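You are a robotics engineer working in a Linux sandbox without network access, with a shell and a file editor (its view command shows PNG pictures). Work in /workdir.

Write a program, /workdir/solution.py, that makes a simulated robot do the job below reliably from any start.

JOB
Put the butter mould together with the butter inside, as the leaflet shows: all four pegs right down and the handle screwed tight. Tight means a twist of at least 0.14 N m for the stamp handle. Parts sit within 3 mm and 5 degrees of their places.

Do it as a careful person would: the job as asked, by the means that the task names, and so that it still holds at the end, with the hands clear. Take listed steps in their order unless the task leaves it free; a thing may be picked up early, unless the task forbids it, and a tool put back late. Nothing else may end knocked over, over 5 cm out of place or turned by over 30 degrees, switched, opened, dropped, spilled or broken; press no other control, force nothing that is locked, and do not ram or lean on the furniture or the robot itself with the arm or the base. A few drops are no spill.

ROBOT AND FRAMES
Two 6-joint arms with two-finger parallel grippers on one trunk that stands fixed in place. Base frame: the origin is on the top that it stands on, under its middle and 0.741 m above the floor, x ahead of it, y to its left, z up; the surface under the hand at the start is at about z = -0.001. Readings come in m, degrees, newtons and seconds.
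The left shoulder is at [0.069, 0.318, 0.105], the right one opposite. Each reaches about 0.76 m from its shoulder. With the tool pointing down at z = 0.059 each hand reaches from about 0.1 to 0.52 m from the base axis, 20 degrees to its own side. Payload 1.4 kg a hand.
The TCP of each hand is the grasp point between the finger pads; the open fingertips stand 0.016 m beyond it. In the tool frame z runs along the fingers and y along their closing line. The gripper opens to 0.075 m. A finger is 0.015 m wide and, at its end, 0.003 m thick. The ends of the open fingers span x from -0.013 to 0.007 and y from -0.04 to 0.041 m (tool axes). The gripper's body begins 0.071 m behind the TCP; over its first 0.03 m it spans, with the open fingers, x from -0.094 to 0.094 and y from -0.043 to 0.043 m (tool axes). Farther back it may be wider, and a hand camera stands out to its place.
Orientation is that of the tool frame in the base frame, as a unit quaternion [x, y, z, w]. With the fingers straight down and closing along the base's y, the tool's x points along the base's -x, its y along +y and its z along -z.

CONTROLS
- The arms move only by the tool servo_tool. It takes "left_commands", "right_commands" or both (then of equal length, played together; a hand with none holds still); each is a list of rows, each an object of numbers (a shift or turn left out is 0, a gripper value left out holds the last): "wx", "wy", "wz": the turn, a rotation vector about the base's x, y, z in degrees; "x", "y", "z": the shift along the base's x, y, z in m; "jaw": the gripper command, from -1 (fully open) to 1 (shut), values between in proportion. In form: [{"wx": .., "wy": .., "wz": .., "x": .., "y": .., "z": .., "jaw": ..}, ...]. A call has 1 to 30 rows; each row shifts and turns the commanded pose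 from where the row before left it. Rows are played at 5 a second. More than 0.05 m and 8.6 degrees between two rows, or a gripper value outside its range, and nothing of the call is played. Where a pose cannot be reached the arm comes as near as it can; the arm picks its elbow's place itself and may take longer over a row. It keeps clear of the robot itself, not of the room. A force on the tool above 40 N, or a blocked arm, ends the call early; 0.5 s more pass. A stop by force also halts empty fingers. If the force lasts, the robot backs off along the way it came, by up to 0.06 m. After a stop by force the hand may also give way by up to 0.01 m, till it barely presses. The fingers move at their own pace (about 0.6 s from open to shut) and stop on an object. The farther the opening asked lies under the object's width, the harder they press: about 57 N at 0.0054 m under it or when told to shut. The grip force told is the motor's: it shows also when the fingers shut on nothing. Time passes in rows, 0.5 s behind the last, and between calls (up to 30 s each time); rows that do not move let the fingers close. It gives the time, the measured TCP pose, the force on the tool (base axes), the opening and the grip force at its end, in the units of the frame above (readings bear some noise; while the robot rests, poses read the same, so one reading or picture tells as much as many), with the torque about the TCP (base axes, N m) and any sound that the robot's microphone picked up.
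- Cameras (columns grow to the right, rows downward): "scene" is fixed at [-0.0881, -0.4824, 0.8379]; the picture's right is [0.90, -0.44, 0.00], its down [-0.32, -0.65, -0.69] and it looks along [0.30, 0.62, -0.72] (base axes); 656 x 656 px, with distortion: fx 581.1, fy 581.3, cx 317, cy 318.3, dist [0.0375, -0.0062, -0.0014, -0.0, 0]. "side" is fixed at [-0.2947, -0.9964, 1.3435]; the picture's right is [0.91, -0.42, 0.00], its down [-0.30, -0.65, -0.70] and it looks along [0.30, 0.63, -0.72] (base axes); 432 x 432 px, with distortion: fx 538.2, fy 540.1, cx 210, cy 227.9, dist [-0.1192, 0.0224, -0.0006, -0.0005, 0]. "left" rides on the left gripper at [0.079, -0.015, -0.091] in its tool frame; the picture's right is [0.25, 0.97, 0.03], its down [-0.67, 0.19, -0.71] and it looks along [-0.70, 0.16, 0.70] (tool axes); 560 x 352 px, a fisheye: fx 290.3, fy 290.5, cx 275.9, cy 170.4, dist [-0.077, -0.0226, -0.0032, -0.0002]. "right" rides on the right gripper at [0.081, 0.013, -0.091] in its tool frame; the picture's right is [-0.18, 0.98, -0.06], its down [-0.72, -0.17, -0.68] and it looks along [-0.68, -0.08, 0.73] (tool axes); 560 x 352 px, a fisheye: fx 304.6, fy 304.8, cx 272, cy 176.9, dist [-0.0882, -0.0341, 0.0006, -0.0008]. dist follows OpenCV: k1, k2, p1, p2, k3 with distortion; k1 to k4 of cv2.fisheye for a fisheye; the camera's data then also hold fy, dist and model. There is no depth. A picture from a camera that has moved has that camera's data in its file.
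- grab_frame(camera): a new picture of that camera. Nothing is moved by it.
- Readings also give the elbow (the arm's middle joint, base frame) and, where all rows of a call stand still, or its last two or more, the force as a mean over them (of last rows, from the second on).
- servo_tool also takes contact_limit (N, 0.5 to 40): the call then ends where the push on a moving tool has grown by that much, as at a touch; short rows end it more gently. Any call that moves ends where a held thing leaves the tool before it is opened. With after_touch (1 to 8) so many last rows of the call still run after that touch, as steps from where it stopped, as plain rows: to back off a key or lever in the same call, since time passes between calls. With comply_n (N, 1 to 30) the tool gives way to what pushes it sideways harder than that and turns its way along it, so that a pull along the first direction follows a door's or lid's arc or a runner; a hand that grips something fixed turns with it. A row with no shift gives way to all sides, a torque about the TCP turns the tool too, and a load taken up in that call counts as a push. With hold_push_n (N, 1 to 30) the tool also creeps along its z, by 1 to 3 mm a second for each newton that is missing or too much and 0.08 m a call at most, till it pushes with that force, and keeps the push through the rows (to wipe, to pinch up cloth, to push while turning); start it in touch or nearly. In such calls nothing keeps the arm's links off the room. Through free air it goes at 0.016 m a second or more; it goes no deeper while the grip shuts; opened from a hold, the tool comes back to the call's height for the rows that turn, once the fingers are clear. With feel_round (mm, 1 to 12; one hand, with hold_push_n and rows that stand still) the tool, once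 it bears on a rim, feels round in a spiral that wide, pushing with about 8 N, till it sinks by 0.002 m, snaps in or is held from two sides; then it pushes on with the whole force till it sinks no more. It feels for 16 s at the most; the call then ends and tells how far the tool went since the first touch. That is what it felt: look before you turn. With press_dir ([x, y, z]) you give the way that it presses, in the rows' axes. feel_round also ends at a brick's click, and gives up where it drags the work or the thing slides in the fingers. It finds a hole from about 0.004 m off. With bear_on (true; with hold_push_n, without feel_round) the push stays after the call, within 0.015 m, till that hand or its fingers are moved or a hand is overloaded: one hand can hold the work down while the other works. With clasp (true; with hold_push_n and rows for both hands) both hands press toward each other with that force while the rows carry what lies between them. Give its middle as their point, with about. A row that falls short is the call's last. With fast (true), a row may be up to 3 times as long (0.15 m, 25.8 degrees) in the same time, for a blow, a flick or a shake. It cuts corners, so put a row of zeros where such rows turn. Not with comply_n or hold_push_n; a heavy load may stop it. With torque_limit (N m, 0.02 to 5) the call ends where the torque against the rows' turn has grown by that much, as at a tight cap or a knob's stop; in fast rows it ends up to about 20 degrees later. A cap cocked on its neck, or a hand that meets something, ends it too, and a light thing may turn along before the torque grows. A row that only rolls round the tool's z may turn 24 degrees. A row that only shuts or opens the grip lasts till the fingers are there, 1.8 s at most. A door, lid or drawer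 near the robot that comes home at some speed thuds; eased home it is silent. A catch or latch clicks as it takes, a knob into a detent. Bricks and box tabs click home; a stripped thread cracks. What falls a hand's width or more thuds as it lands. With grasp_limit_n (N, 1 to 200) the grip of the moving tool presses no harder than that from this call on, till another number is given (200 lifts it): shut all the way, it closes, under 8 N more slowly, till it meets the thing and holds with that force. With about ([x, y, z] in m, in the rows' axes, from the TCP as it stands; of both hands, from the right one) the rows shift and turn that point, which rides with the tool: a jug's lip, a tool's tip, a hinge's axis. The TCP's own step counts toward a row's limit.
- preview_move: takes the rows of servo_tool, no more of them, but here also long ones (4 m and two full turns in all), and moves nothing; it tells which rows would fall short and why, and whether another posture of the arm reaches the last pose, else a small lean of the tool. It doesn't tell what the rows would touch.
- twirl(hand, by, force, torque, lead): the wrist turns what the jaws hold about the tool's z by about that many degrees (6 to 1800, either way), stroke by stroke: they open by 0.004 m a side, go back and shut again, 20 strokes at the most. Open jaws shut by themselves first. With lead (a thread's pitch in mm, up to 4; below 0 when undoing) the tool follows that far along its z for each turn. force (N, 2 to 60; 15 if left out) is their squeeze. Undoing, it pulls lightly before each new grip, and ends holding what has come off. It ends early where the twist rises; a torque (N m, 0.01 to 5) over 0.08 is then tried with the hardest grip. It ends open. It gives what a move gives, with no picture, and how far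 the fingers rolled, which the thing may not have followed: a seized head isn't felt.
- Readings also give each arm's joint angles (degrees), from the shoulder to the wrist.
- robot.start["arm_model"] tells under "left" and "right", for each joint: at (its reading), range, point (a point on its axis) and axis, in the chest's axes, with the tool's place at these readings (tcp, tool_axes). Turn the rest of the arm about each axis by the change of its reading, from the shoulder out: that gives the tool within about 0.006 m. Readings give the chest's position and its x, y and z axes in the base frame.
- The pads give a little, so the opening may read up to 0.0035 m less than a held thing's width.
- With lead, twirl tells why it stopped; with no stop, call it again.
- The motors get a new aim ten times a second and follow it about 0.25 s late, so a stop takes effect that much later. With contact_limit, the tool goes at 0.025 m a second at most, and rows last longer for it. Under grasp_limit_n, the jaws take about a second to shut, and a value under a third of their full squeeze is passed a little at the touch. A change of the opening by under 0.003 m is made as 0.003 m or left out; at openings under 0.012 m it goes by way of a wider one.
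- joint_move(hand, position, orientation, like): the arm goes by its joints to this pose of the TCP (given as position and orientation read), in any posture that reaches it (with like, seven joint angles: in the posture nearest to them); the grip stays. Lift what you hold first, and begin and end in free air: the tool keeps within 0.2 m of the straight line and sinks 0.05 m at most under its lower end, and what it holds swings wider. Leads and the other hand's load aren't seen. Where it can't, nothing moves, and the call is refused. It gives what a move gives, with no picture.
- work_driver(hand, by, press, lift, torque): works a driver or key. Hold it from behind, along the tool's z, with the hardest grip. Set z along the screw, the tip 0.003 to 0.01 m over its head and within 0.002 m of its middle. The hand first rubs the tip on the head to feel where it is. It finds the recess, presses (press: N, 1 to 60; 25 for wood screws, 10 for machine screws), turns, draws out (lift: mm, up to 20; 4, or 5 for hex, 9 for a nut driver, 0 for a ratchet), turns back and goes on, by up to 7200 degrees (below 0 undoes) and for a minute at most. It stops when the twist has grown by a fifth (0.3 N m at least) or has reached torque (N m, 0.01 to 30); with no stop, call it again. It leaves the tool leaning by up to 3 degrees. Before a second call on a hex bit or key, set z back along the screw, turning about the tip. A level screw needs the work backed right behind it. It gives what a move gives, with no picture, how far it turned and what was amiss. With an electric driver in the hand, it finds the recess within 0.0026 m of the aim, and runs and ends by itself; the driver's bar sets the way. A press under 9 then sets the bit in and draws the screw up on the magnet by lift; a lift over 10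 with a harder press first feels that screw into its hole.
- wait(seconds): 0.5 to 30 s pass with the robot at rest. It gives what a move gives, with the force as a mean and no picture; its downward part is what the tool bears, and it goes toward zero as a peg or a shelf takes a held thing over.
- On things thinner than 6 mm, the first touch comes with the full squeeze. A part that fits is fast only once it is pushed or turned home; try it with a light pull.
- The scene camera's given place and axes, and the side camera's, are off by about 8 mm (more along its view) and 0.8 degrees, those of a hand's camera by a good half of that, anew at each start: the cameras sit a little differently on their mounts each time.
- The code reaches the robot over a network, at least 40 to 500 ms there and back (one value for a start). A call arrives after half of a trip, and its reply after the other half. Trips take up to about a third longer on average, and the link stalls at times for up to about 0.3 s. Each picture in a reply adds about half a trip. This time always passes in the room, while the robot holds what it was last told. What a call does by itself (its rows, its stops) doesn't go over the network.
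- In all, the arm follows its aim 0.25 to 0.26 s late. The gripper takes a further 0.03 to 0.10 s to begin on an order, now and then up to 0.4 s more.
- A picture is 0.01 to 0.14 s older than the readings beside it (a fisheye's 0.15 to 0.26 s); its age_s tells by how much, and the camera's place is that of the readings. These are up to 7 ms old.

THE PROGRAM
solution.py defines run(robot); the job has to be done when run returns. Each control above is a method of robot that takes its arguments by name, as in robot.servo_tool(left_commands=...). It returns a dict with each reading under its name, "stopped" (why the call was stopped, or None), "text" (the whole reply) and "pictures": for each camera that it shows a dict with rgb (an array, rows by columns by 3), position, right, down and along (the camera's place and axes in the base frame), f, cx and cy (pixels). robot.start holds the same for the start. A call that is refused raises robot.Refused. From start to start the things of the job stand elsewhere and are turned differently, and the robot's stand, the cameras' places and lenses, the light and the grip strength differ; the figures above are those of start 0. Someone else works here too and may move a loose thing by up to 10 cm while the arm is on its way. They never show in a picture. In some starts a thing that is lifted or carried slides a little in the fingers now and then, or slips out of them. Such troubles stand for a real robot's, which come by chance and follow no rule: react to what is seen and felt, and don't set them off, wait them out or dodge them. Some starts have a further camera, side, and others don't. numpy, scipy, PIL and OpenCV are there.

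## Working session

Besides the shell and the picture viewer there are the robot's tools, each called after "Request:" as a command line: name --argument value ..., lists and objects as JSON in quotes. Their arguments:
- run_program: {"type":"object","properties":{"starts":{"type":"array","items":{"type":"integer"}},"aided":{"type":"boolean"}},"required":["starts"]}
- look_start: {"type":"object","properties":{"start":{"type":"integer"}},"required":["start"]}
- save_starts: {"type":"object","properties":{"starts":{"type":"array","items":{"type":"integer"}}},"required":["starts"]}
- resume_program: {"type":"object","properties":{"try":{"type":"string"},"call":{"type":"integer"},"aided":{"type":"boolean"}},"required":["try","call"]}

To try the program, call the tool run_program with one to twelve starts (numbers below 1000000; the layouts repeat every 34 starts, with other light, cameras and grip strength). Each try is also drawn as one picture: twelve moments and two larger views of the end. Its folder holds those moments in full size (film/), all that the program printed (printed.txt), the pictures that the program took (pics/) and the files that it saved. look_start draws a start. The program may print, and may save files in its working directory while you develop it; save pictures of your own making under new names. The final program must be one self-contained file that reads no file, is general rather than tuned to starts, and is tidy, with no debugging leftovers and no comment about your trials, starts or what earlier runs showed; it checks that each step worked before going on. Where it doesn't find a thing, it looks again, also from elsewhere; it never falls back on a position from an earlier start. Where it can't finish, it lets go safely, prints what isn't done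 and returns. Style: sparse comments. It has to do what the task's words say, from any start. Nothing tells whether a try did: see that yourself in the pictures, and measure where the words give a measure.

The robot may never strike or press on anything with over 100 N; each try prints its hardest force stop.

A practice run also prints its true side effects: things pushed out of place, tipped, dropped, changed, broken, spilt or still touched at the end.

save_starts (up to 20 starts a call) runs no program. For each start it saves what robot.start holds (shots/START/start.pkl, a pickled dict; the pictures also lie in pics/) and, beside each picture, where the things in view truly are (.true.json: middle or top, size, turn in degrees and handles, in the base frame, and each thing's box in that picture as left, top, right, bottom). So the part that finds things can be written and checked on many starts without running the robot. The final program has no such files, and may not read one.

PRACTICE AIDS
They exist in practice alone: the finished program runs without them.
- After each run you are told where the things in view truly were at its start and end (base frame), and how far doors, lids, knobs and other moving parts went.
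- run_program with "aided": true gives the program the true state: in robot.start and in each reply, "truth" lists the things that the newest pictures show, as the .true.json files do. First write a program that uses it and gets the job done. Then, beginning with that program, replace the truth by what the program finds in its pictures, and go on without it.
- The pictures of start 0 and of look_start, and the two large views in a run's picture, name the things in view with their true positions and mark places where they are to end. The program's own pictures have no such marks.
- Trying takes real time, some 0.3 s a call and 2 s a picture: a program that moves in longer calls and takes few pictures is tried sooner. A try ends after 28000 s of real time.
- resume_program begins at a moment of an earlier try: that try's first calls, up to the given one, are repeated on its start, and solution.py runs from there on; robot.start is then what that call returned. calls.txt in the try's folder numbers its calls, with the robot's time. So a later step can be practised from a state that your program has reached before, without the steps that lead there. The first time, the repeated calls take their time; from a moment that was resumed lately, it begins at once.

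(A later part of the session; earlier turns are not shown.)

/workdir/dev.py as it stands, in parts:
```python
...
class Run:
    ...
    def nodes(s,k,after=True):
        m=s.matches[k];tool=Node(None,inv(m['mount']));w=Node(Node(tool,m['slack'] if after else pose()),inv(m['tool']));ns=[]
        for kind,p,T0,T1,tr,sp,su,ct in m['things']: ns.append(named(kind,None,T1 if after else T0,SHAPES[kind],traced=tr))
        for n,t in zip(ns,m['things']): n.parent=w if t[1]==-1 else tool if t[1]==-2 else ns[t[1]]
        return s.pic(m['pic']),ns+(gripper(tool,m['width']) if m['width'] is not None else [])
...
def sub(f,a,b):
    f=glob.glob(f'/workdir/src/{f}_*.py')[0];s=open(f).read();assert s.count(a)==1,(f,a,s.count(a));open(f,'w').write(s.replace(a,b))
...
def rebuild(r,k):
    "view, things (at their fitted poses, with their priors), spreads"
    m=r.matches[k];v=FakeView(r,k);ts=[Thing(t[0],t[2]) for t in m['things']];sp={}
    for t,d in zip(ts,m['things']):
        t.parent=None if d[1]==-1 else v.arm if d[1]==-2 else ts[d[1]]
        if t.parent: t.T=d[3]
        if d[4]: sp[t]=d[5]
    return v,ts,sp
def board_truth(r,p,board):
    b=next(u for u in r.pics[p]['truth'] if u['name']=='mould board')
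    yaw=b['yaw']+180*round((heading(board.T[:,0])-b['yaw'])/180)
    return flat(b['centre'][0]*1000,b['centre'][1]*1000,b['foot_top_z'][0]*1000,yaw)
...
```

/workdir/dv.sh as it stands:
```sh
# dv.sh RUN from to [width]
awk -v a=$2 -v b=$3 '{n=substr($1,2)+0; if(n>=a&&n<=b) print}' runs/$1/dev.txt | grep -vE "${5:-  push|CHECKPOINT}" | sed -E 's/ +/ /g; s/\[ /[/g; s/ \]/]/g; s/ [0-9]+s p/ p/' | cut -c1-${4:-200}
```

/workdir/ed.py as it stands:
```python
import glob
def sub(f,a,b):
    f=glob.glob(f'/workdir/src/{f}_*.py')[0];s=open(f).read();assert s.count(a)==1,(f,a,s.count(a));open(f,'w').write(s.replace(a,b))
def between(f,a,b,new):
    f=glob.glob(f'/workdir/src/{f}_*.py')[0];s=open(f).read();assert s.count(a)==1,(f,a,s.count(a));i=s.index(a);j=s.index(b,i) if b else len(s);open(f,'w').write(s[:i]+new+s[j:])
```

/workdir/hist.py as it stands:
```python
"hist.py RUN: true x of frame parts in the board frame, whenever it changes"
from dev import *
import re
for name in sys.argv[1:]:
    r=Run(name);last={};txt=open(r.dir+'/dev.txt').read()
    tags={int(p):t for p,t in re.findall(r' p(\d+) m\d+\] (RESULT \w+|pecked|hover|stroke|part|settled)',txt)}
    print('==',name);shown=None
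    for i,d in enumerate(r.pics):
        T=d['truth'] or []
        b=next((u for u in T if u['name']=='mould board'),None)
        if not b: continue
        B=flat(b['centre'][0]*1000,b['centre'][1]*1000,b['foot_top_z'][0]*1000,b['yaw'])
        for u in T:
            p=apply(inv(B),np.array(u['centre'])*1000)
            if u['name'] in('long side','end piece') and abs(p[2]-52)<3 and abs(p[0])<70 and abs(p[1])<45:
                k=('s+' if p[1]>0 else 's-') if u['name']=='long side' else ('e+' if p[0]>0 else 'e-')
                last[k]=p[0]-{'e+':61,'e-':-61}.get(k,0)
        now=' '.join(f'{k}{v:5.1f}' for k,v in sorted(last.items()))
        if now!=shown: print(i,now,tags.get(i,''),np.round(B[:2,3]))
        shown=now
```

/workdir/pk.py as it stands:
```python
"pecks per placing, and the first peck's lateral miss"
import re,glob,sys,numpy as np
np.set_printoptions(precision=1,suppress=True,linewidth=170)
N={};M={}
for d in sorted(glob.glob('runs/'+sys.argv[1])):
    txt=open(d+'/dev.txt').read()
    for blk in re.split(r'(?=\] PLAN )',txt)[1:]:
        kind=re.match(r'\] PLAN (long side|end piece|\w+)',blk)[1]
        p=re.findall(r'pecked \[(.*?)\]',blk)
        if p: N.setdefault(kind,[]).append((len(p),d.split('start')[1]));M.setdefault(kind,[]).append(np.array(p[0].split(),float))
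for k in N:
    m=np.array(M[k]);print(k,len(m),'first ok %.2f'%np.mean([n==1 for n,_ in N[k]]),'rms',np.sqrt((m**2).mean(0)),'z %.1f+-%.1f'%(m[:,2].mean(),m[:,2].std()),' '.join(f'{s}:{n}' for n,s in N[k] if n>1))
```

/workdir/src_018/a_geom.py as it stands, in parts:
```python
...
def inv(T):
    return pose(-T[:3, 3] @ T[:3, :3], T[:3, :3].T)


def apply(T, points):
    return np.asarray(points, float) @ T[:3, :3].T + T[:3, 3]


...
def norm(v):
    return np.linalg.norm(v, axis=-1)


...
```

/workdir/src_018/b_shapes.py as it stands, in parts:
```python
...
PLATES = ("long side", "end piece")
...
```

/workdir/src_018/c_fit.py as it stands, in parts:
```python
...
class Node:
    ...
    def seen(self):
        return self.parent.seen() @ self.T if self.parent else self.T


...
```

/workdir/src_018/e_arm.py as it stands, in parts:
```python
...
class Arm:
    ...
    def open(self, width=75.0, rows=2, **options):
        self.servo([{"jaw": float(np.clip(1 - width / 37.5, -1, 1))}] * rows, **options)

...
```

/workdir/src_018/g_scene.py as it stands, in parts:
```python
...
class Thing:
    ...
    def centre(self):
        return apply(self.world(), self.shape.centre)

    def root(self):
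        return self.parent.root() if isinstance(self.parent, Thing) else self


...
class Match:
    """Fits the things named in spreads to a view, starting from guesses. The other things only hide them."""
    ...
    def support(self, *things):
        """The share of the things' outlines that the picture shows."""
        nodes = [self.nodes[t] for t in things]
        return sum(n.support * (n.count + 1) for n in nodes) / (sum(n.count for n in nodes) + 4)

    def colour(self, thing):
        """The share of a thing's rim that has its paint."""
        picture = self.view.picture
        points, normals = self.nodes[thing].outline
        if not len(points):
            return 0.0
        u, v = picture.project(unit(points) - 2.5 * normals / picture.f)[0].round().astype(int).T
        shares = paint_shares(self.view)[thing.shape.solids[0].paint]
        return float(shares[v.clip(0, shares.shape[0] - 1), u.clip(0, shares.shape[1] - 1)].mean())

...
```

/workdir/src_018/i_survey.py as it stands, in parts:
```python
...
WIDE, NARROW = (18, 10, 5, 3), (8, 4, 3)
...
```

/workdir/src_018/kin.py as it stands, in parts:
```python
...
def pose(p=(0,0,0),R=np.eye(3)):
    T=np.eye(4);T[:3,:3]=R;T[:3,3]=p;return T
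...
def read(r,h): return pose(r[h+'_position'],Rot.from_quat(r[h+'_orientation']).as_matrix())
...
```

```bash
cd /workdir && sh dv.sh 018_start15 368 395 150 'look|CHECK|part'; echo; sh dv.sh 018_start16 372 405 150 'look|CHECK|part'; echo; sh dv.sh 018_start22 485 515 150 'look|CHECK|part'; echo; sh dv.sh 018_start30 355 385 150 'look|CHECK|part'
```

```text
[369 p89 m298] RESULT peg True 0.78/32 c0.61 [-1. 0.6 -0.1 0.1 0.8 -0.] true [76.3 36. 68.] t0 err [2. -0.6 0.2]
[369 p89 m298] PLAN butter left tilt -10 cost 6.3 direct
[378 p91 m300] SAYS servo_tool ['stopped in row 4 (left hand): the held thing left the tool; the commanded pose is now the measured one'] stopped in r
[378 p91 m300] soft 49.2 6.9
[378 p91 m300] gripped 49.2 6.9 [0.3 1. -1. 0.2 0.2 0.4]
[385 p94 m303] settled [0.3 -1.1 56.8 1. 1.5 0.8] true [0. 0. 107.] t2 err [-0.9 1.5 -1.7]
[393 p94 m303] settled [-0. -0.6 56.8 0.6 1.5 -0.5] 
[395 p95 m304] pecked [0.1 2.2 41.4 2.8 1.1 -1.8] [-0.2 1. 0.] [-3.0, 0.0, -1.8] true [-0.3 1. 92.] t3 err [-0.7 -0.2 -1.4]

[372 p91 m229] pecked [-0.3 0.9 22.3 2.5 -0.3 -5.8] [0.2 1.4 0.] [-1.8, 0.4, -0.8] true [74.7 36.7 89.] t3 err [2.2 -0.2 -1.2]
[373 p91 m229] push [-0.2 0.5 -1.5 0.2 0.3 -0.] [0. 0. 0. 0. 0. 0.] [3.1, -0.5, 2.4]
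[374 p91 m229] push [-0.9 -0.1 -2. -0. 0.1 -0.4] [0. 0. 0.3 0. 0. -0.3] [3.1, -0.1, 1.9]
[375 p91 m229] push [0.1 0.3 -2.8 0.3 0.4 -0.1] [0. 0.4 0.3 0. 0. -0.3] [2.7, 0.7, 3.4]
[375 p91 m229] pushed [-0.5 -0.4 0.3 -0.4 0.3 0.1]
[380 p92 m230] RESULT peg True 0.75/44 c0.93 [-1.1 0.8 -0. 0.2 0.5 0.] true [75.7 36.7 68.] t0 err [2.6 -0.6 0.]
[380 p92 m230] PLAN butter left tilt 10 cost 1.0 direct
[388 p94 m232] SAYS servo_tool ['stopped in row 3 (left hand): the held thing left the tool; the commanded pose is now the measured one'] stopped in r
[388 p94 m232] soft 49.4 5.9
[388 p94 m232] gripped 49.4 5.9 [-0.2 -0.4 -1.9 0. -0.3 -0.2]
[395 p97 m235] settled [-1.6 -1.8 57.6 -1.7 0.7 -1.] true [-1. -1. 111.] t3 err [0.3 0.2 1.4]
[400 p97 m235] settled [-0.3 0.3 57.1 -1.1 0.3 -0.5] 
[402 p98 m236] pecked [0.7 1.6 44.2 1. -1.5 -0.4] [0.6 1.4 0.] [0.2, 1.1, -2.0] true [0. 1. 97.] t3 err [-0.1 -0.2 0.8]
[404 p99 m237] hover [-1. 0.9 32.4 -0.1 0.1 -0.2] true [0. 1. 86.] t2 err [1. 0.1 1.6]

[489 p110 m250] RESULT peg True 0.68/24 c0.44 [-0.1 -0.2 0.2 0.1 0.1 -0.] true [76.8 35.7 68.] t0 err [1.2 0.4 -0.2]
[489 p110 m250] PLAN butter right tilt 10 cost 1.7 direct
[498 p112 m252] SAYS servo_tool ['stopped in row 3 (right hand): the held thing left the tool; the commanded pose is now the measured one'] stopped in
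[498 p112 m252] soft 49.4 6.1
[498 p112 m252] gripped 49.4 6.1 [0.9 -0.1 1. -0.3 0.8 -0.2]
[504 p115 m255] settled [-0.4 0. 54.6 -0.1 0.4 -0.1] true [0. -1. 107.] t2 err [0.3 -1.1 0.4]
[509 p115 m255] settled [0.4 0. 58.6 -0.2 -0.1 -0.1] 
[511 p116 m256] pecked [0.8 -2.6 46.3 -0.3 0.3 0.6] [-0.3 -0.2 0.] [-0.9, -0.2, -0.3] true [0.1 -3. 100.] t3 err [-0.8 -0.5 1.7]
[513 p117 m257] hover [-1.3 0.3 23.3 0.4 0.8 -0.1] true [-2. -0.1 77.] t3 err [-1. -0.3 1.7]

[355 p90 m231] push [-0.5 -0.1 -1.5 -0.3 0.1 -0.5] [0. 0. 0. 0. 0. -0.5] [2.1, 2.9, 2.2]
[356 p90 m231] push [-0.3 0.1 -2.2 -0.2 0.5 0.] [0. 0.4 0. 0. 0. -0.5] [4.0, 1.7, 1.2]
[357 p90 m231] push [-1. -0.6 -2.4 0.3 0.1 0.2] [0. 0.1 0.7 -0.6 0. -0.2] [1.7, 2.8, 3.2]
[357 p90 m231] pushed [-0.6 -1. -0.1 0.2 0.2 -0.2]
[362 p91 m232] RESULT peg True 0.76/37 c0.91 [-1.4 -0.7 0. -0.1 1. 0.] true [75.7 36.1 68.] t0 err [2.3 0.5 0.]
[362 p91 m232] PLAN butter right tilt 10 cost 34.5 [260. -330. 0.]
[372 p93 m234] soft 58.4 5.4
[372 p93 m234] gripped 58.4 5.4 [-0.1 0.3 0.2 0.1 0.3 -0.1]
[373 p93 m234] SAYS servo_tool ['stopped in row 9 (right hand): the held thing left the tool; the commanded pose is now the measured one'] stopped in 
[375 p94 m253] slide? 0.07 -> 0.13 [15.5 1. 4.1 -0.1 -8.5 2.6]
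[377 p94 m253] push [-0.4 0.8 -1.6 0.3 0.3 -0.1] [0. 0.4 0. 0. 0. 0.] [1.7, -3.0, 0.5]
[377 p94 m253] pushed [0.6 -0.9 -0.9 -0.3 -0.3 0.1]
[381 p94 m253] PLAN butter right tilt 10 cost 1.2 direct
[383 p95 m254] LOST butter
[385 p96 m260] find butter False 0.17+0.56 [260.8 -330.8 22.] None err [285.2 -295.2 0.]
```

```bash
cd /workdir && sh dv.sh 018_start22 285 420 150 'look|CHECK|part|  push|settled'; echo; sh dv.sh 018_start6 222 300 150 'look|CHECK|part|  push|settled'; sh dv.sh 018_start33 455 490 150 'look|CHECK|part|settled';sh dv.sh 018_start33 555 690 150 'look|CHECK|part|  push|settled'
```

```text
[289 p75 m215] pecked [0.8 -0.2 23.5 0. 1.3 -4.5] [-0.4 0. 0.] [-1.8, -2.4, -0.4] true [-74.3 36.4 91.] t3 err [-0.3 0.5 -0.5]
[292 p75 m215] pushed [1.4 -0.3 1.2 -0.2 -0.7 -0.]
[297 p76 m216] RESULT peg True 0.86/33 c0.43 [1.6 -0.7 0.3 -0.1 -0.8 -0.] true [-75.3 36.4 68.] t0 err [-0.6 0.8 -0.2]
[297 p76 m216] PLAN peg right tilt 20 cost 4.1 direct
[309 p78 m218] gripped 12.5 54.3 [0.8 -0. 1.6 0.3 0.4 -0.1]
[329 p82 m222] pecked [-1.9 0.4 29.2 0.4 0.1 0.2] [-2.3 0.6 0.] [0.4, 2.4, 4.1] true [70.3 -36.6 98.] t1 err [-3.9 0.2 0.8]
[345 p84 m224] pecked [3.9 0.8 27.5 0.7 -0.5 3.] [-0. 0.6 0.] [-0.2, -0.1, 1.7] true [77.3 -36.3 96.] t1 err [-2.8 0. 0.5]
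[351 p86 m226] pecked [0. 0.2 29. 0.1 1. -2.] [1.7 -0. 0.] [-1.7, -5.5, 1.2] true [74.4 -37.4 98.] t2 err [-3.3 -0.8 1.]
[367 p88 m228] pecked [-0.6 1.6 28.9 0.4 -0.3 8.7] [-1.6 -0.1 0.] [1.6, 2.2, 5.5] true [72.3 -36.5 98.] t1 err [-3.2 -1.1 1.1]
[375 p90 m230] pecked [1.4 -1.5 27.8 -0.8 0.1 6.9] [0.8 -0.2 0.] [0.0, 0.7, 2.0] true [74.4 -38.4 97.] t2 err [-3.7 -0.8 1.2]
[385 p92 m232] pecked [3.9 -0.4 29. -0.5 0.1 1.9] [1.3 -0.5 0.] [0.4, 0.9, 4.9] true [78.3 -37.3 98.] t0 err [-2.6 -0.6 1.]
[394 p94 m234] pecked [-1.3 -0.6 29. 0.3 0. -4.6] [1.4 -1. 0.] [0.3, -1.0, 3.2] true [71.4 -37.5 98.] t1 err [-2.8 0.5 1.]
[395 p94 m234] TROUBLE the peg does not go into its place
[414 p98 m238] pecked [-2. 0.6 28.8 -0.8 0.3 0.8] [-2.3 0.4 0.] [0.6, 0.7, 6.1] true [69.3 -36.6 98.] t0 err [-3.9 -0.3 1.2]

[227 p62 m202] gripped 12.5 50.5 [0.1 0.3 1.1 0.1 -0.3 -0.3]
[232 p64 m222] slide? 0.49 -> 0.50 [-7.3 -0.4 1.6 -0.4 11.5 0.1]
[234 p65 m241] slide? 0.46 -> 0.62 [-1.2 -0.1 0.7 -0.2 3.8 0.]
[239 p66 m260] slide? 0.56 -> 0.64 [15.4 1.3 -4.4 0.8 -16.8 -0.1]
[239 p66 m260] pecked [-1.8 -0.4 30. -0.3 4.6 2.9] [-1.5 -0.4 0.] [-1.5, 1.9, 5.8] 
[242 p67 m279] slide? 0.53 -> 0.56 [-0.3 -0.1 0.1 -0.1 0.4 0.]
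[246 p68 m298] slide? 0.54 -> 0.59 [-1. -0.2 -1.1 -0.3 2.5 0.1]
[246 p68 m298] pecked [-2. -0.6 30.5 -0.7 5.7 1.5] [-0.3 0.3 0.] [-1.3, 1.9, 4.6] 
[249 p69 m317] slide? 0.53 -> 0.55 [10.6 0.7 -4.1 0.4 -14. -0.]
[254 p70 m336] slide? 0.59 -> 0.61 [1.5 0.6 -4.7 0.5 2.4 0.]
[254 p70 m336] pecked [-2.4 -0.1 29.6 1. 2.8 -2.1] [-1.9 -0.4 0.] [-2.1, 2.1, 4.6] 
[257 p71 m355] slide? 0.55 -> 0.56 [-0.8 -0.2 -0.2 -0.2 1. 0.]
[261 p72 m374] slide? 0.50 -> 0.59 [10.7 0.8 -5.4 0.5 -13.2 0.1]
[261 p72 m374] pecked [4.2 1.5 30.4 1.6 -1.8 2.6] [1.3 -0.5 0.] [-2.7, 1.3, 4.4] 
[265 p73 m393] slide? 0.56 -> 0.65 [0.1 0.2 -2.3 -0.1 1.8 0.1]
[270 p74 m412] slide? 0.54 -> 0.62 [0.9 0. 0.7 0.1 -1.4 -0.]
[270 p74 m412] pecked [0.4 -0.3 23.5 1.5 0.2 -3.7] [0.4 1.6 0.] [-0.6, 2.9, -1.3] 
[273 p74 m412] pushed [0.7 -0.7 0.3 -0.4 -0.2 -0.]
[278 p75 m413] RESULT peg True 0.71/30 c0.64 [1. 1. 0.5 0.5 -0.4 -0.] 
[278 p75 m413] PLAN peg left tilt -0 cost 0.8 direct
[285 p77 m415] gripped 12.5 51.1 [-0.5 0.6 -0. -0. 0.1 0.2]
[471 p101 m280] pecked [-0.9 0.6 22.4 2. 0.3 -1.3] [-0.5 1.3 0.] [-2.4, 0.4, 0.0] true [70.6 36. 90.] t2 err [2. -0.4 -0.4]
[472 p101 m280] push [-0. -0.4 -5.8 0. 0.5 -0.3] [0. 0.4 0.6 -0.6 0. 0.] [3.7, 0.8, 4.7]
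[472 p101 m280] pushed [-0.4 -0.2 19.9 0.9 0.4 -0.6]
[474 p101 m280] push [-0.3 0.3 -6.8 -0.1 0.5 0.1] [0. 0.4 0.8 -0.8 0. 0.] [2.0, 0.7, 8.0]
[474 p101 m280] pushed [0.2 -1.1 19.7 -0.5 0. -0.3]
[476 p101 m280] push [-0.7 0.6 -6.3 -0. 0.5 0.1] [0. 0.3 0.8 -0.7 0. 0.] [2.9, 0.7, 8.0]
[476 p101 m280] pushed [0.9 -1. 19.6 -0.5 0.1 -0.3]
[482 p102 m281] RESULT peg False 0.69/31 c0.39 [-1.3 -0.4 2.6 0.8 -1.5 0.] true [74.7 35.6 79.] t5 err [5.3 -0.2 8.4]
[484 p103 m282] RESULT peg True 0.70/16 c0.70 [0.6 0.8 0.2 0.4 1.4 -0.] true [74.7 35.6 79.] t5 err [1.2 -1.1 10.8]
[484 p103 m282] PLAN butter left tilt 10 cost 1.4 direct
[556 p120 m299] pecked [1.5 0.6 3.1 0.6 -4. 0.1] [0.1 0.7 0.] [-3.2, 1.3, -0.4] true [0. 0. 92.] t3 err [-0.4 -0.5 -1.2]
[557 p120 m299] pushed [0.3 -1.5 1. -0.5 -0.3 -0.1]
[562 p121 m300] RESULT stamp True 0.94/119 c0.79 [1.1 -1.8 1.2 -0.9 -0.7 0.1] true [0.3 -2.2 90.] t0 err [-0.6 -0.7 -1.3]
[562 p121 m300] PLAN handle left tilt 95 cost 42.9 [404.9 30. 14.]
[575 p123 m302] LOST handle
[577 p124 m314] find handle True 0.85+0.85 [620.8 39.8 20.2] left err [-2.8 -0.8 -5.2]
[579 p125 m326] find handle True 0.85+0.91 [621. 38. 17.3] left err [-3. 1. -2.3]
[579 p125 m326] PLAN handle left tilt 100 cost 43.0 [404.9 30. 14.]
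[591 p127 m328] gripped 36.9 56.1 [3.4 -1.9 2.1 0.7 0.5 0.3]
[594 p127 m328] LOST handle
[596 p128 m340] find handle True 0.80+0.90 [624.8 38.6 17.8] left err [-6.8 1.4 -2.8]
[598 p129 m352] find handle True 0.92+0.91 [620.7 41. 21.] left err [-2.7 -1. -6.]
[598 p129 m352] PLAN handle left tilt 105 cost 42.9 [404.9 30. 14.]
[610 p131 m354] gripped 36.9 56.8 [1.2 -0.8 0.6 0.2 -0.4 0.1]
[613 p131 m354] LOST handle
[615 p132 m366] find handle True 0.79+0.87 [619.3 43. 18.6] left err [-3.3 -2. -3.6]
[617 p133 m378] find handle True 0.94+0.92 [619.9 42.3 15.8] left err [-3.9 -1.3 -0.8]
[617 p133 m378] PLAN handle left tilt 125 cost 42.8 [254.9 -30. 14.]
[629 p135 m380] gripped 33.5 56.5 [4.8 -0.9 2.8 1.3 2.1 -0.4]
[631 p135 m380] SAYS servo_tool ['stopped in row 9 (left hand): the held thing left the tool; the commanded pose is now the measured one'] stopped in 
[631 p135 m380] LOST handle
[634 p136 m392] find handle True 0.84+0.81 [549. 2.9 14.3] right err [-1. 2.1 0.7]
[638 p137 m404] find handle True 0.90+0.87 [554.2 7.9 16.4] left err [-6.2 -2.9 -1.4]
[638 p137 m404] PLAN handle left tilt 125 cost 10.8 [242.5 -8.4 14.]
[645 p139 m406] gripped 32.1 57.1 [0.6 -0.6 0.3 -0.2 -0.1 0.]
[651 p140 m407] pushed [1.2 -0.8 2.2 -0.1 0.1 0.1]
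[655 p140 m407] PLAN handle left tilt 70 cost 4.2 direct
[663 p142 m409] gripped 31.9 56.5 [0.8 -0.1 -0. -0.5 0.8 0.1]
[676 p146 m413] pecked [-1.2 -1.5 0.7 1.4 -2.5 -2.9] [-0.9 -2.2 0.] [-2.6, 0.3, 1.0] true [-2.1 -5.6 127.] t3 err [-0.9 -1.4 0.4]
[677 p146 m413] pushed [-1.2 -0.5 -0.9 -0.3 -0.5 -0.3]
[682 p147 m414] RESULT handle True 0.84/96 c0.40 [-0.1 -0.1 -0.9 -0.6 0.4 0.] true [-2. -2.5 125.] t0 err [-1.8 -0.7 -0.1]
[682 p147 m414] STROKE left 35 4
```

```bash
cd /workdir; for s in 13 15 16 22 30 33 6; do echo $s; grep -E "CREEP" runs/018_start$s/dev.txt | sed -E "s/.*CREEP//; s/ +/ /g; s/'//g"; done; python3 pk.py '018*'
```

```text
13
 [ 0.4 0.4 -1.4 1.7] [[, 0.3] [[, 0.5] [[-62., 0.2] [[62., -0.2]
 [ 0.6 0.7 -0.9 1.8] [[, 0.3] [[, 0.5] [[-62., 0.2] [[62., -0.2]
 [ 0.5 0.9 -1.1 1.7] [[, 0.3] [[, 0.5] [[-62., 0.2] [[62., -0.2]
15
 [-0.6 0.2 -1.5 0.7] [[, -0.9] [[-1., 36.1] [[-63.3, -0.5] [[60.4, -0.4]
 [-0.7 0.3 -1.3 0.7] [[, -0.9] [[-1., 36.1] [[-63.3, -0.5] [[60.4, -0.4]
 [-1.3 -0.1 -1.9 0.1] [[, -0.9] [[-1., 36.1] [[-63.3, -0.5] [[60.4, -0.4]
16
 [-0.6 -0.5 -2.5 0.8] [[, -0.6] [[-0.4, 36.] [[-63., 1.1] [[61., -0.1]
 [-0.7 -0.5 -2.4 0.7] [[, -0.6] [[-0.4, 36.] [[-63., 1.1] [[61., -0.1]
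 [-0.8 -0.8 -2.5 0.2] [[, -0.6] [[-0.4, 36.] [[-63., 1.1] [[61., -0.1]
 [-0.3 -0.3 -1.1 0.7] [[, -0.6] [[-0.4, 36.] [[-62., 1.1] [[61., -0.1]
 [-0.7 -0.7 -1.5 0.4] [[, -0.6] [[-0.4, 36.] [[-62., 1.1] [[61., -0.1]
 [-0.6 -0.6 -1.5 0.1] [[, -0.6] [[-0.4, 36.] [[-62., 1.1] [[61., -0.1]
22
 [-3.8 -3.5 -6.3 -2.3] [[, -4.1] [[-3.9, 35.8] [[-67.1, -0.5] [[60.1, -0.9]
 [-4.3 -4.1 -6.8 -3.3] [[, -4.1] [[-3.9, 35.8] [[-67.1, -0.5] [[60.1, -0.9]
 [-4. -3.8 -6.3 -2.5] [[, -4.1] [[-3.9, 35.8] [[-67.1, -0.5] [[60.1, -0.9]
 [-2.4 -2.2 -3.3 -0.3] [[, -2.1] [[-2.9, 35.9] [[-64., -1.4] [[61.1, -0.8]
 [-2. -1.5 -2.8 0.2] [[, -2.1] [[-2.9, 35.9] [[-64., -1.4] [[61.1, -0.8]
 [-2.3 -2.4 -2.9 -0.2] [[, -2.1] [[-2.9, 35.9] [[-64., -1.4] [[61.1, -0.8]
 [-2. -1.8 -2.5 0.1] [[, -2.1] [[-1.9, 36.] [[-63., -1.3] [[61.1, -0.8]
 [-1.8 -1.5 -2.7 0.3] [[, -2.1] [[-1.9, 36.] [[-63., -1.3] [[61.1, -0.8]
 [-2.3 -2. -3. 0.3] [[, -2.1] [[-1.9, 36.] [[-63., -1.3] [[61.1, -0.8]
30
 [-0.2 0.5 -1.7 1. ] [[, 0.7] [[, 0.] [[-62.9, -0.7] [[61.5, -0.7]
 [-0.1 0.5 -1.5 1.2] [[, 0.7] [[, 0.] [[-62.9, -0.7] [[61.5, -0.7]
 [ 0. 0.8 -1.1 1.5] [[, 0.7] [[, 0.] [[-62.9, -0.7] [[61.5, -0.7]
33
 [-3.5 -2.8 -4.2 -1.1] [[, -2.9] [[-3.1, 37.] [[-64.8, -0.9] [[60.4, 0.4]
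 [-3.3 -2.6 -4.1 -0.6] [[, -2.9] [[-3.1, 37.] [[-64.8, -0.9] [[60.4, 0.4]
 [-3. -2.7 -4.1 -0.8] [[, -2.9] [[-3.1, 37.] [[-64.8, -0.9] [[60.4, 0.4]
 [-2.8 -2.1 -3.1 0.3] [[, -1.9] [[-2.2, 36.7] [[-63.9, -1.3] [[61.4, 0.]
 [-2.7 -2.5 -3. -0.3] [[, -1.9] [[-2.2, 36.7] [[-63.9, -1.3] [[61.4, 0.]
 [-2.7 -2.5 -3. -0.1] [[, -1.9] [[-2.2, 36.7] [[-63.9, -1.3] [[61.4, 0.]
 [-1.9 -2.3 -2.7 -0.5] [[, -1.] [[-2.2, 36.7] [[-62.6, -0.6] [[61.4, 0.]
 [-1.7 -2.1 -2.9 0.3] [[, -1.] [[-2.2, 36.7] [[-62.6, -0.6] [[61.4, 0.]
 [-2.2 -2.5 -2.9 -0. ] [[, -1.] [[-2.2, 36.7] [[-62.6, -0.6] [[61.4, 0.]
6
 [-0.7 -0.4 -1.7 1.5] [] [] [] []
 [-0.4 -0.1 -1.4 2.1] [] [] [] []
 [-0.6 -0.4 -1.5 1.7] [] [] [] []
long side 22 first ok 0.91 rms [1.3 0.6 6.2 0.3 0.7 0.2] z 5.9+-2.0 1:2 15:2
end piece 22 first ok 0.86 rms [30.   1.2  1.3  0.3  0.4  0.2] z 0.8+-1.1 20:3 33:2 33:6
peg 39 first ok 0.77 rms [ 1.3  1.4 25.2  1.8  1.8  4. ] z 24.7+-5.0 1:21 16:2 20:27 22:10 26:2 30:2 33:2 6:5 6:2
butter 7 first ok 1.00 rms [ 0.5  1.8 44.1  2.4  1.5  0.8] z 44.1+-1.6 
stamp 7 first ok 1.00 rms [2.  0.7 3.5 3.2 3.  0.4] z 3.3+-1.3 
handle 8 first ok 0.88 rms [2.9 1.2 3.6 1.4 1.3 2.8] z 3.1+-1.7 22:2
```

```bash
cd /workdir && cat src/c_fit.py
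```

```text
# ---------------------------------------------------------------- fitting shapes to pictures

class Node:
    """A frame in a tree that hangs from the camera. A fit may move it within its spread (mm and degrees)."""

    def __init__(self, parent, T, shape=None, spread=None, margin=0.0, traced=True):
        self.parent, self.T, self.prior = parent, T.copy(), T.copy()
        self.shape, self.margin, self.traced = shape, margin, traced
        self.spread = None if spread is None else np.maximum(np.resize(np.repeat(spread, 6 // len(spread)), 6), 1e-3)
        self.support, self.count, self.outline = 0, 0, ((), ())

    def chain(self):
        return (self.parent.chain() if self.parent else []) + [self]

    def seen(self):
        return self.parent.seen() @ self.T if self.parent else self.T


def unhidden(points, nodes, owner):
    free = np.ones(len(points), bool)
    for other in nodes:
        if other.shape and other is not owner and free.any():
            back = inv(other.seen())
            free[free] = ~other.shape.hides(back[:3, 3], apply(back, points[free]), other.margin - 0.1)
    return free


def trace(picture, node, nodes, step=4.0):
    """The visible edge points of a node in the camera's axes."""
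    T = node.seen()
    points, normals, outline, edge = node.shape.edges(inv(T)[:3, 3], step / picture.f)
    points, normals = apply(T, points), normals @ T[:3, :3].T
    keep = picture.project(points)[1]
    keep[keep] = unhidden(points[keep] - 0.6 * unit(points[keep]), nodes, node)
    return points[keep], normals[keep], outline[keep], edge[keep]


def find_edges(picture, points, normals, reach, count=4):
    """The strongest steps in colour across each edge point: offsets in pixels, and weights."""
    rays = unit(points)
    pitch = 0.5 if reach < 6 else 1.0
    across = np.arange(-reach - 2, reach + 2.1, pitch)
    lines = rays[:, None] + across[:, None] * normals[:, None] / picture.f
    along = np.cross(rays, normals)[:, None] * 1.5 / picture.f
    (before, _), (level, inside), (after, _) = [picture.sample(picture.smooth, lines + k * along) for k in (-1, 0, 1)]
    level = (before + level + after) / 3
    slope = norm(np.gradient(level, pitch, axis=1))
    a, b, c = slope[:, :-2], slope[:, 1:-1], slope[:, 2:]
    peak = (b > a) & (b >= c) & inside[:, :-2] & inside[:, 2:]
    place = across[1:-1] + pitch * 0.5 * (a - c) / np.minimum(a - 2 * b + c, -1e-6) * peak
    contrast = ((slope - norm(after - before) / 3).clip(0) / (level.mean(-1) + 30))[:, 1:-1] * peak
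    weight = contrast ** 2 / (contrast ** 2 + 0.06 ** 2) * (0.6 + contrast.clip(0, 0.4))
    best = np.argsort(-weight, 1)[:, :count]
    return np.take_along_axis(place, best, 1), np.take_along_axis(weight, best, 1)


def fit(picture, nodes, reaches=(10, 5, 3), step=4.0):
    """Moves the nodes until their edges lie on the picture's. Each node is left with its share of edges found."""
    free = [n for n in nodes if n.spread is not None]
    traced = [n for n in nodes if n.shape and n.traced]
    stiffness = np.concatenate([n.spread for n in free]) ** -2.0
    for reach in reaches:
        parts = [trace(picture, n, nodes, step) for n in traced]
        owner = np.concatenate([np.full(len(p[0]), i) for i, p in enumerate(parts)])
        points, normals, outline, edge = [np.concatenate(a) for a in zip(*parts)]
        if len(points) < 5:
            return
        places, weights = find_edges(picture, points, normals, reach)
        weights *= np.where(outline, 1, 0.6)[:, None]
        pull = normals * (picture.f / norm(points))[:, None]
        J = np.zeros((len(points), 6 * len(free)))
        for k, node in enumerate(free):
            rows = np.isin(owner, [i for i, n in enumerate(traced) if node in n.chain()])
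            T = node.seen()
            J[rows, 6 * k:6 * k + 3] = pull[rows] @ T[:3, :3]
            J[rows, 6 * k + 3:6 * k + 6] = np.cross(points[rows] - T[:3, 3], pull[rows]) @ T[:3, :3] * RAD
        home = np.concatenate([offset(n.T, n.prior) for n in free])
        d = np.zeros(len(home))
        for width in np.geomspace(reach / 2, max(reach / 6, 0.7), 8):
            miss = places - (J @ d)[:, None]
            share = weights * np.exp(-0.5 * (miss / width) ** 2)
            share /= share.sum(1, keepdims=True) + 0.15
            trust = share.sum(1) / (1 + width ** 2)
            aim = (share * places).sum(1) / (share.sum(1) + 1e-9)
            H = J.T @ (J * trust[:, None]) + np.diag(stiffness)
            d = np.linalg.solve(H, J.T @ (trust * aim) + stiffness * home)
        scatter = np.linalg.inv(H)
        for k, node in enumerate(free):
            node.T = node.T @ twist(d[6 * k:6 * k + 6])
            node.scatter = scatter[6 * k:6 * k + 6, 6 * k:6 * k + 6]
    found = (weights * (np.abs(miss) < 1.3)).max(1) > 0.2
    for i, node in enumerate(traced):
        rows = (owner == i) & outline
        node.count, node.outline = int(rows.sum()), (points[rows], normals[rows])
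        node.support = found[rows].sum() / (node.count + 1)
        rows = owner == i  #DEV
        node.dbg = (points[rows], normals[rows], edge[rows], aim[rows], share.sum(1)[rows], (J @ d)[rows], found[rows])  #DEV
```

```bash
cd /workdir && sh dv.sh 018_start22 600 850 150 'look|CHECK|part|  push|settled|tighten' | sed 's/SAYS servo_tool//' | cut -c1-130; python3 hist.py 018_start22 | tail -22
```

```text
[603 p133 m273] pecked [-6.2 -0.1 3. 1.7 0.5 1.2] [-5.3 -2.1 0.] [0.3, 3.6, 5.3] true [-10. -0.3 127.] t3 err [-2.6 -0.4 -1.7]
[604 p133 m273] pushed [-7.1 0.6 3.1 0.6 1.8 1.1]
[609 p134 m274] RESULT handle True 0.83/48 c0.81 [1.4 0.4 2.6 -0.1 0.2 0.] true [-10. -1.3 126.] t0 err [-5.3 -0.2 -2.3]
[609 p134 m274] STROKE left 35 0
[622 p136 m276] stroke 35 True 0.08 0.9 [-4. -2.1 74.1] err [-3.3 6.4 -0.7]
[633 p137 m277] stroke 35 True 0.11 -0.1 [-3.6 -0. 74.2] err [-2.5 6.5 -0.8]
[644 p138 m278] stroke 35 True 0.11 -1.3 [-5.8 0.2 74.1] err [-2.9 5.5 -0.5]
[654 p139 m279]  ['stopped in row 13 (left hand): the torque grew by the amount asked; the commanded pose is now the measured one'
[654 p139 m279] stroke 35 False -0.04 -2.1 [-5.4 0.1 74.2] err [-2.6 6.8 -0.8]
[676 p140 m280] stroke 35 True 0.09 -1.9 [-3.5 -0.6 74.] err [-2.3 6.7 -1.8]
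[683 p141 m281] stroke 35 True 0.04 -3.1 [-3. -0.8 74.] err [-2. 6.5 -0.6]
[692 p142 m282] stroke 35 True 0.08 -4.3 [-2.5 -0.7 74.] err [-2.2 5.9 -0.4]
[698 p143 m283]  ['stopped in row 7 (left hand): the torque grew by the amount asked; the commanded pose is now the measured one']
[698 p143 m283] stroke 35 False -0.02 -5.1 [-3.3 -0.9 74.] err [-2.3 6.2 -0.6]
[721 p144 m284] stroke 35 True 0.1 -4.8 [-0.2 -0.5 74.] err [-2.8 6.9 -0.9]
[731 p145 m285] stroke 35 True 0.06 -5.3 [-3.2 -0.5 74.] err [-2.6 6.9 -1.4]
[737 p146 m286]  ['stopped in row 5 (left hand): the torque grew by the amount asked; the commanded pose is now the measured one']
[737 p146 m286] stroke 9 False -0.02 -7.2 [-3.5 0.1 74.1] err [-2.8 6.6 -0.6]
[765 p147 m287] stroke 9 True 0.04 -6.6 [0.8 1.2 74.] err [-2.5 6.1 -1.1]
[775 p148 m288] stroke 9 True 0.27 -7.2 [-3. -0.8 74.] err [-1.7 7. -1.5]
[799 p149 m289]  ['stopped in row 18 (left hand): the torque grew by the amount asked; the commanded pose is now the measured one'
[799 p149 m289] stroke 9 False 0.19 -7.9 [-2.4 -0.5 74.] err [-2.6 7.3 -1.9]
[808 p150 m290] RESULT stamp False 0.73/85 c0.92 [-3.7 -1.1 -0.5 -0.5 0.3 -2.9] true [-5. -0.3 90.] t0 err [-1.4 0.7 0.4]
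[810 p151 m291] RESULT stamp False 0.93/90 c0.90 [-4.1 0.2 -0.7 0.3 1.3 -2.7] true [-5. -0.3 90.] t0 err [-1.3 -0.4 0.5]
[812 p152 m292] RESULT stamp False 0.93/90 c0.88 [-3.8 0.1 -0.4 0.1 0.4 -2.6] true [-5. -0.3 90.] t0 err [-1.3 -0.4 0.3]
[812 p152 m292] STROKE left 35 0
[821 p155 m295] hover [-2.8 -0.5 4.7 0.7 0.7 0.8] true [-4. -0.2 94.] t1 err [-1.3 0.4 -0.8]
[824 p156 m296] hover [-1.1 -0.1 3.1 0.2 1.2 -0.5] true [-1. -0.1 92.] t1 err [-0.2 0.1 -1.2]
[826 p156 m296] hovered [-0.8 0. 3.3 0.2 1.1 -0.5]
[832 p157 m297] RESULT stamp True 0.94/98 c0.91 [-1. -0.2 0.3 0.3 0.5 -0.3] true [-1. -0.1 90.] t0 err [-0.1 0.2 -0.4]
[834 p158 m298] RESULT stamp True 0.94/94 c0.89 [-1.4 -0.3 -1.3 -0.6 1.6 0.4] true [-1. -0.1 90.] t0 err [-0.1 0.1 1.2]
[836 p159 m299] CREEP [-3.8 -3.5 -6.3 -2.3] ['[', '-4.1'] ['[-3.9', '35.8'] ['[-67.1', '-0.5'] ['[60.1', '-0.9']
[838 p160 m300] CREEP [-4.3 -4.1 -6.8 -3.3] ['[', '-4.1'] ['[-3.9', '35.8'] ['[-67.1', '-0.5'] ['[60.1', '-0.9']
[840 p161 m301] CREEP [-4. -3.8 -6.3 -2.5] ['[', '-4.1'] ['[-3.9', '35.8'] ['[-67.1', '-0.5'] ['[60.1', '-0.9']
[840 p161 m301] PLAN end piece left tilt -0 cost 4.3 direct
[847 p163 m303] gripped 11.4 54.3 [0.3 0.1 0.3 -0. 0.1 0.2]
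[850 p163 m303] pushed [-0.8 -0.5 0. -0. -0.4 0.2]
92 e+  1.0 e- -1.0 s+ -0.3 s-  0.3 pecked [180.  92.]
93 e+  1.0 e- -2.0 s+ -0.3 s- -2.7 settled [180.  92.]
94 e+  0.0 e- -2.0 s+ -0.3 s- -1.7 pecked [180.  92.]
95 e+  1.1 e- -2.0 s+ -0.3 s- -2.7  [180.  92.]
99 e+  1.1 e- -3.0 s+ -0.3 s- -2.7 settled [180.  92.]
100 e+  1.1 e- -3.0 s+ -0.3 s- -3.7 pecked [180.  92.]
102 e+  1.1 e- -4.0 s+ -0.3 s- -4.7 pecked [180.  92.]
103 e+  1.1 e- -3.0 s+ -0.3 s- -2.7 RESULT peg [180.  92.]
110 e+  1.1 e- -3.0 s+  1.7 s- -2.7 RESULT peg [180.  92.]
118 e+  1.1 e- -2.0 s+  0.7 s- -1.7 RESULT butter [180.  92.]
124 e+  1.1 e- -3.0 s+  0.7 s- -1.7 pecked [180.  92.]
133 e+ -0.9 e- -6.0 s+ -3.3 s- -4.7 pecked [180.  92.]
134 e+ -1.9 e- -8.1 s+ -5.3 s- -6.7 RESULT handle [180.  92.]
137 e+ -1.9 e- -7.1 s+ -5.9 s- -6.1 stroke [180.  92.]
138 e+ -1.9 e- -8.1 s+ -5.9 s- -6.1 stroke [180.  92.]
140 e+ -1.9 e- -7.1 s+ -5.9 s- -5.1 stroke [180.  92.]
141 e+ -1.9 e- -6.1 s+ -5.9 s- -5.1 stroke [180.  92.]
143 e+ -1.9 e- -6.1 s+ -4.9 s- -5.1 stroke [180.  92.]
144 e+ -0.9 e- -6.1 s+ -4.9 s- -4.1 stroke [180.  92.]
149 e+ -0.9 e- -6.1 s+ -3.9 s- -4.1 stroke [180.  92.]
164 e+  0.1 e- -3.0 s+ -2.9 s- -2.1 RESULT end [180.  92.]
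177 e+  0.1 e- -2.0 s+ -1.9 s- -2.1 RESULT end [180.  92.]
```

```bash
cd /workdir && python3 - <<'E'
from ed import *
sub('c','self.support, self.count, self.outline = 0, 0, ((), ())','self.support, self.count, self.outline = 0, 0, (np.zeros((0, 3)), np.zeros((0, 3)), np.zeros(0))')
sub('c','(points[rows], normals[rows])\n','(points[rows], normals[rows], found[rows])\n')
sub('g','points, normals = self.nodes[thing].outline','points, normals, _ = self.nodes[thing].outline')
sub('g','''    def colour(self, thing):''','''    def support_along(self, thing, way):
        """Like support, but by those edges that would move if the thing slid one way."""
        node = self.nodes[thing]
        _, normals, found = node.outline
        weights = (normals @ node.parent.seen()[:3, :3] @ way) ** 2
        return weights @ found / (weights.sum() + 1)

    def colour(self, thing):''')
E
grep -n "colour\|outline" src/[g-m]_*.py | grep -v DEV
cat > t42.py <<'E'
from dev import *
import re,time
np.set_printoptions(precision=2)
OUT={}
for name in sys.argv[1:]:
    r=Run(name);txt=open(r.dir+'/dev.txt').read()
    for k,tag in re.findall(r' m(\d+)\] (RESULT end|RESULT peg|CREEP)',txt)[:12]:
        k=int(k);m=r.matches[k];v,ts,sp=rebuild(r,k);v.T=m['tool']@inv(m['slack'])
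        for t,d in zip(ts,m['things']): t.T=d[3]
        b=[t for t in ts if t.kind=='board'][0];T=r.pics[m['pic']]['truth']
        if not any(u['name']=='mould board' for u in T): continue
        B=board_truth(r,m['pic'],b)
        for t in ts:
            if t.root() is b and t.kind in('peg',)+PLATES:
                c=apply(inv(b.T),t.centre());P=[apply(inv(B),np.array(u['centre'])*1000) for u in T if u['name']==t.kind]
                if not P: continue
                p=min(P,key=lambda p:norm(p-c))
                if norm(p-c)>30: continue
                way=Z if t.kind=='peg' else X*(np.sign(c[0]) if t.kind=='end piece' else 1)
                S=np.arange(-25 if t.kind=='long side' else 0,26,5.)
                M=[Match(v,ts,{t:t.spread if 0 else {'peg':(.7,.7,3,1.5,1.5,0),'long side':(3,.7,.1,.3,.1,.6),'end piece':(3,.8,.1,.1,.3,3)}[t.kind]},None,NARROW,{t:pose(way*s)@t.T}) for s in S]
                sc=np.array([x.support_along(t,way) for x in M]);su=np.array([x.support(t) for x in M]);mv=np.array([(x.pose(t)-t.T)[:3,3]@way for x in M]);true=(p-c)@way
                good=abs(mv-true)<3.5
                if good.any() and (~good).any(): OUT.setdefault(t.kind,[]).append((sc[good].max()-sc[~good].max(),su[good].max()-su[~good].max(),sc[good].max(),true,name[9:],k,tag))
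for k,v in OUT.items():
    a=np.array([x[:3] for x in v]);print(k,len(v),np.percentile(a,[0,5,25,50],axis=0).T)
    print('  worst',*['%.2f/%.2f %s m%d'%(x[0],x[1],x[4],x[5]) for x in sorted(v)[:5]]);print('  moved',*['%.2f/%.2f %s m%d %.0f'%(x[0],x[1],x[4],x[5],x[3]) for x in v if abs(x[3])>4.5])
E
time python3 t42.py 018_start1 018_start33 018_start22 018_start15 018_start13 018_start30 018_start16 018_start26
```

```text
src/g_scene.py:91:        """The share of the things' outlines that the picture shows."""
src/g_scene.py:98:        _, normals, found = node.outline
src/g_scene.py:102:    def colour(self, thing):
src/g_scene.py:105:        points, normals, _ = self.nodes[thing].outline
src/h_search.py:3:# ---------------------------------------------------------------- finding things by colour and outline
end piece 131 [[-0.15  0.04  0.19  0.41]
 [-0.01  0.12  0.27  0.41]
 [ 0.    0.71  0.83  0.88]]
  worst -0.15/-0.01 33 m436 -0.13/0.14 15 m374 -0.02/0.20 33 m442 -0.02/0.01 33 m198 -0.02/0.19 15 m375
  moved 0.15/0.21 1 m199 10
long side 140 [[-0.45 -0.15  0.11  0.24]
 [-0.84 -0.01  0.06  0.15]
 [ 0.    0.35  0.57  0.7 ]]
  worst -0.45/0.05 22 m202 -0.41/-0.19 33 m436 -0.40/-0.06 15 m237 -0.33/-0.84 16 m281 -0.22/0.02 13 m243
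  moved 0.18/0.21 1 m199 -16
peg 169 [[-0.35 -0.05  0.    0.1 ]
 [-0.55 -0.15  0.    0.13]
 [ 0.    0.    0.17  0.49]]
  worst -0.35/-0.28 33 m441 -0.25/-0.33 30 m387 -0.17/0.00 16 m282 -0.16/-0.04 16 m281 -0.09/-0.03 15 m237
  moved -0.02/-0.13 33 m282 11
real	0m41.698s
user	0m41.755s
sys	0m0.096s
```

```bash
cd /workdir && python3 - <<'E'
import re,glob,numpy as np
S={}
for d in sorted(glob.glob('runs/01[5-8]_*')):
    try: L=open(d+'/dev.txt').read().splitlines()
    except: continue
    for i,l in enumerate(L):
        m=re.search(r'slide\? (\S+) -> (\S+)',l)
        if m and max(float(m[1]),float(m[2]))<.5:
            k=re.findall(r'\| (long side|end piece|peg holder|\w+) ',L[i-1])[-1]
            S.setdefault((d[5:],k),[]).append(m[1]+'>'+m[2]+'@'+l.split()[0][1:])
for k,v in S.items(): print(k,len(v),*v[:5])
E
python3 hist.py 018_start33 | sed -n 4,32p | tr '\n' ';' | sed -E 's/ +/ /g; s/\[[0-9. ]*\]//g'
```

```text
('015_start8', 'stamp') 24 0.33>0.39@491 0.39>0.40@496 0.32>0.42@506 0.36>0.41@511 0.36>0.38@521
('016_start20', 'peg') 1 0.15>0.46@413
('016_start30', 'butter') 2 0.07>0.13@430 0.07>0.13@516
('018_start20', 'peg') 23 0.10>0.39@370 0.47>0.46@543 0.29>0.41@564 0.26>0.33@582 0.42>0.47@585
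('018_start30', 'butter') 2 0.07>0.13@375 0.37>0.49@437
46 s+ -1.5 s- -0.0 RESULT long ;52 s+ -1.5 s- -1.9 pecked ;55 e+ 0.0 s+ -2.2 s- -2.9 RESULT end ;61 e+ 1.9 s+ 1.0 s- 1.2 pecked ;63 e+ 1.9 s+ 0.7 s- 2.2 pecked ;64 e+ 1.9 s+ 1.0 s- 2.2 settled ;65 e+ 2.2 s+ 1.9 s- 2.2 pecked ;69 e+ 3.2 s+ 1.9 s- 3.1 pecked ;72 e+ 5.7 e- -0.7 s+ 5.7 s- 6.0 RESULT end ;79 e+ 5.7 e- -0.7 s+ 4.8 s- 6.0 RESULT peg ;90 e+ 5.7 e- 0.3 s+ 4.8 s- 6.0 ;91 e+ 5.7 e- -0.7 s+ 4.8 s- 6.0 settled ;93 e+ 6.1 e- -0.7 s+ 4.8 s- 6.0 settled ;94 e+ 6.1 e- 0.3 s+ 4.8 s- 6.0 pecked ;95 e+ 4.8 e- -0.7 s+ 1.6 s- 6.0 RESULT peg ;101 e+ 4.8 e- 0.3 s+ 1.6 s- 5.0 pecked ;102 e+ 4.8 e- -0.7 s+ 1.6 s- 2.8 RESULT peg ;114 e+ 4.8 e- 0.3 s+ 1.6 s- 2.8 RESULT butter ;121 e+ 4.8 e- -0.7 s+ 1.6 s- 2.8 RESULT stamp ;146 e+ 5.1 e- -0.3 s+ 2.0 s- 2.8 pecked ;147 e+ 4.5 e- -0.3 s+ 1.6 s- 2.8 RESULT handle ;150 e+ 4.2 e- -0.0 s+ 2.0 s- 2.8 stroke ;151 e+ 5.1 e- -0.0 s+ 2.0 s- 2.8 stroke ;154 e+ 5.1 e- -0.0 s+ 2.9 s- 2.8 stroke ;155 e+ 5.1 e- -0.0 s+ 3.3 s- 2.8 stroke ;156 e+ 4.8 e- -0.3 s+ 2.6 s- 2.5 stroke ;157 e+ 4.8 e- -0.3 s+ 2.9 s- 2.5 stroke ;158 e+ 4.8 e- -0.3 s+ 2.6 s- 2.5 stroke ;159 e+ 4.8 e- 0.6 s+ 2.3 s- 3.1 stroke ;
```

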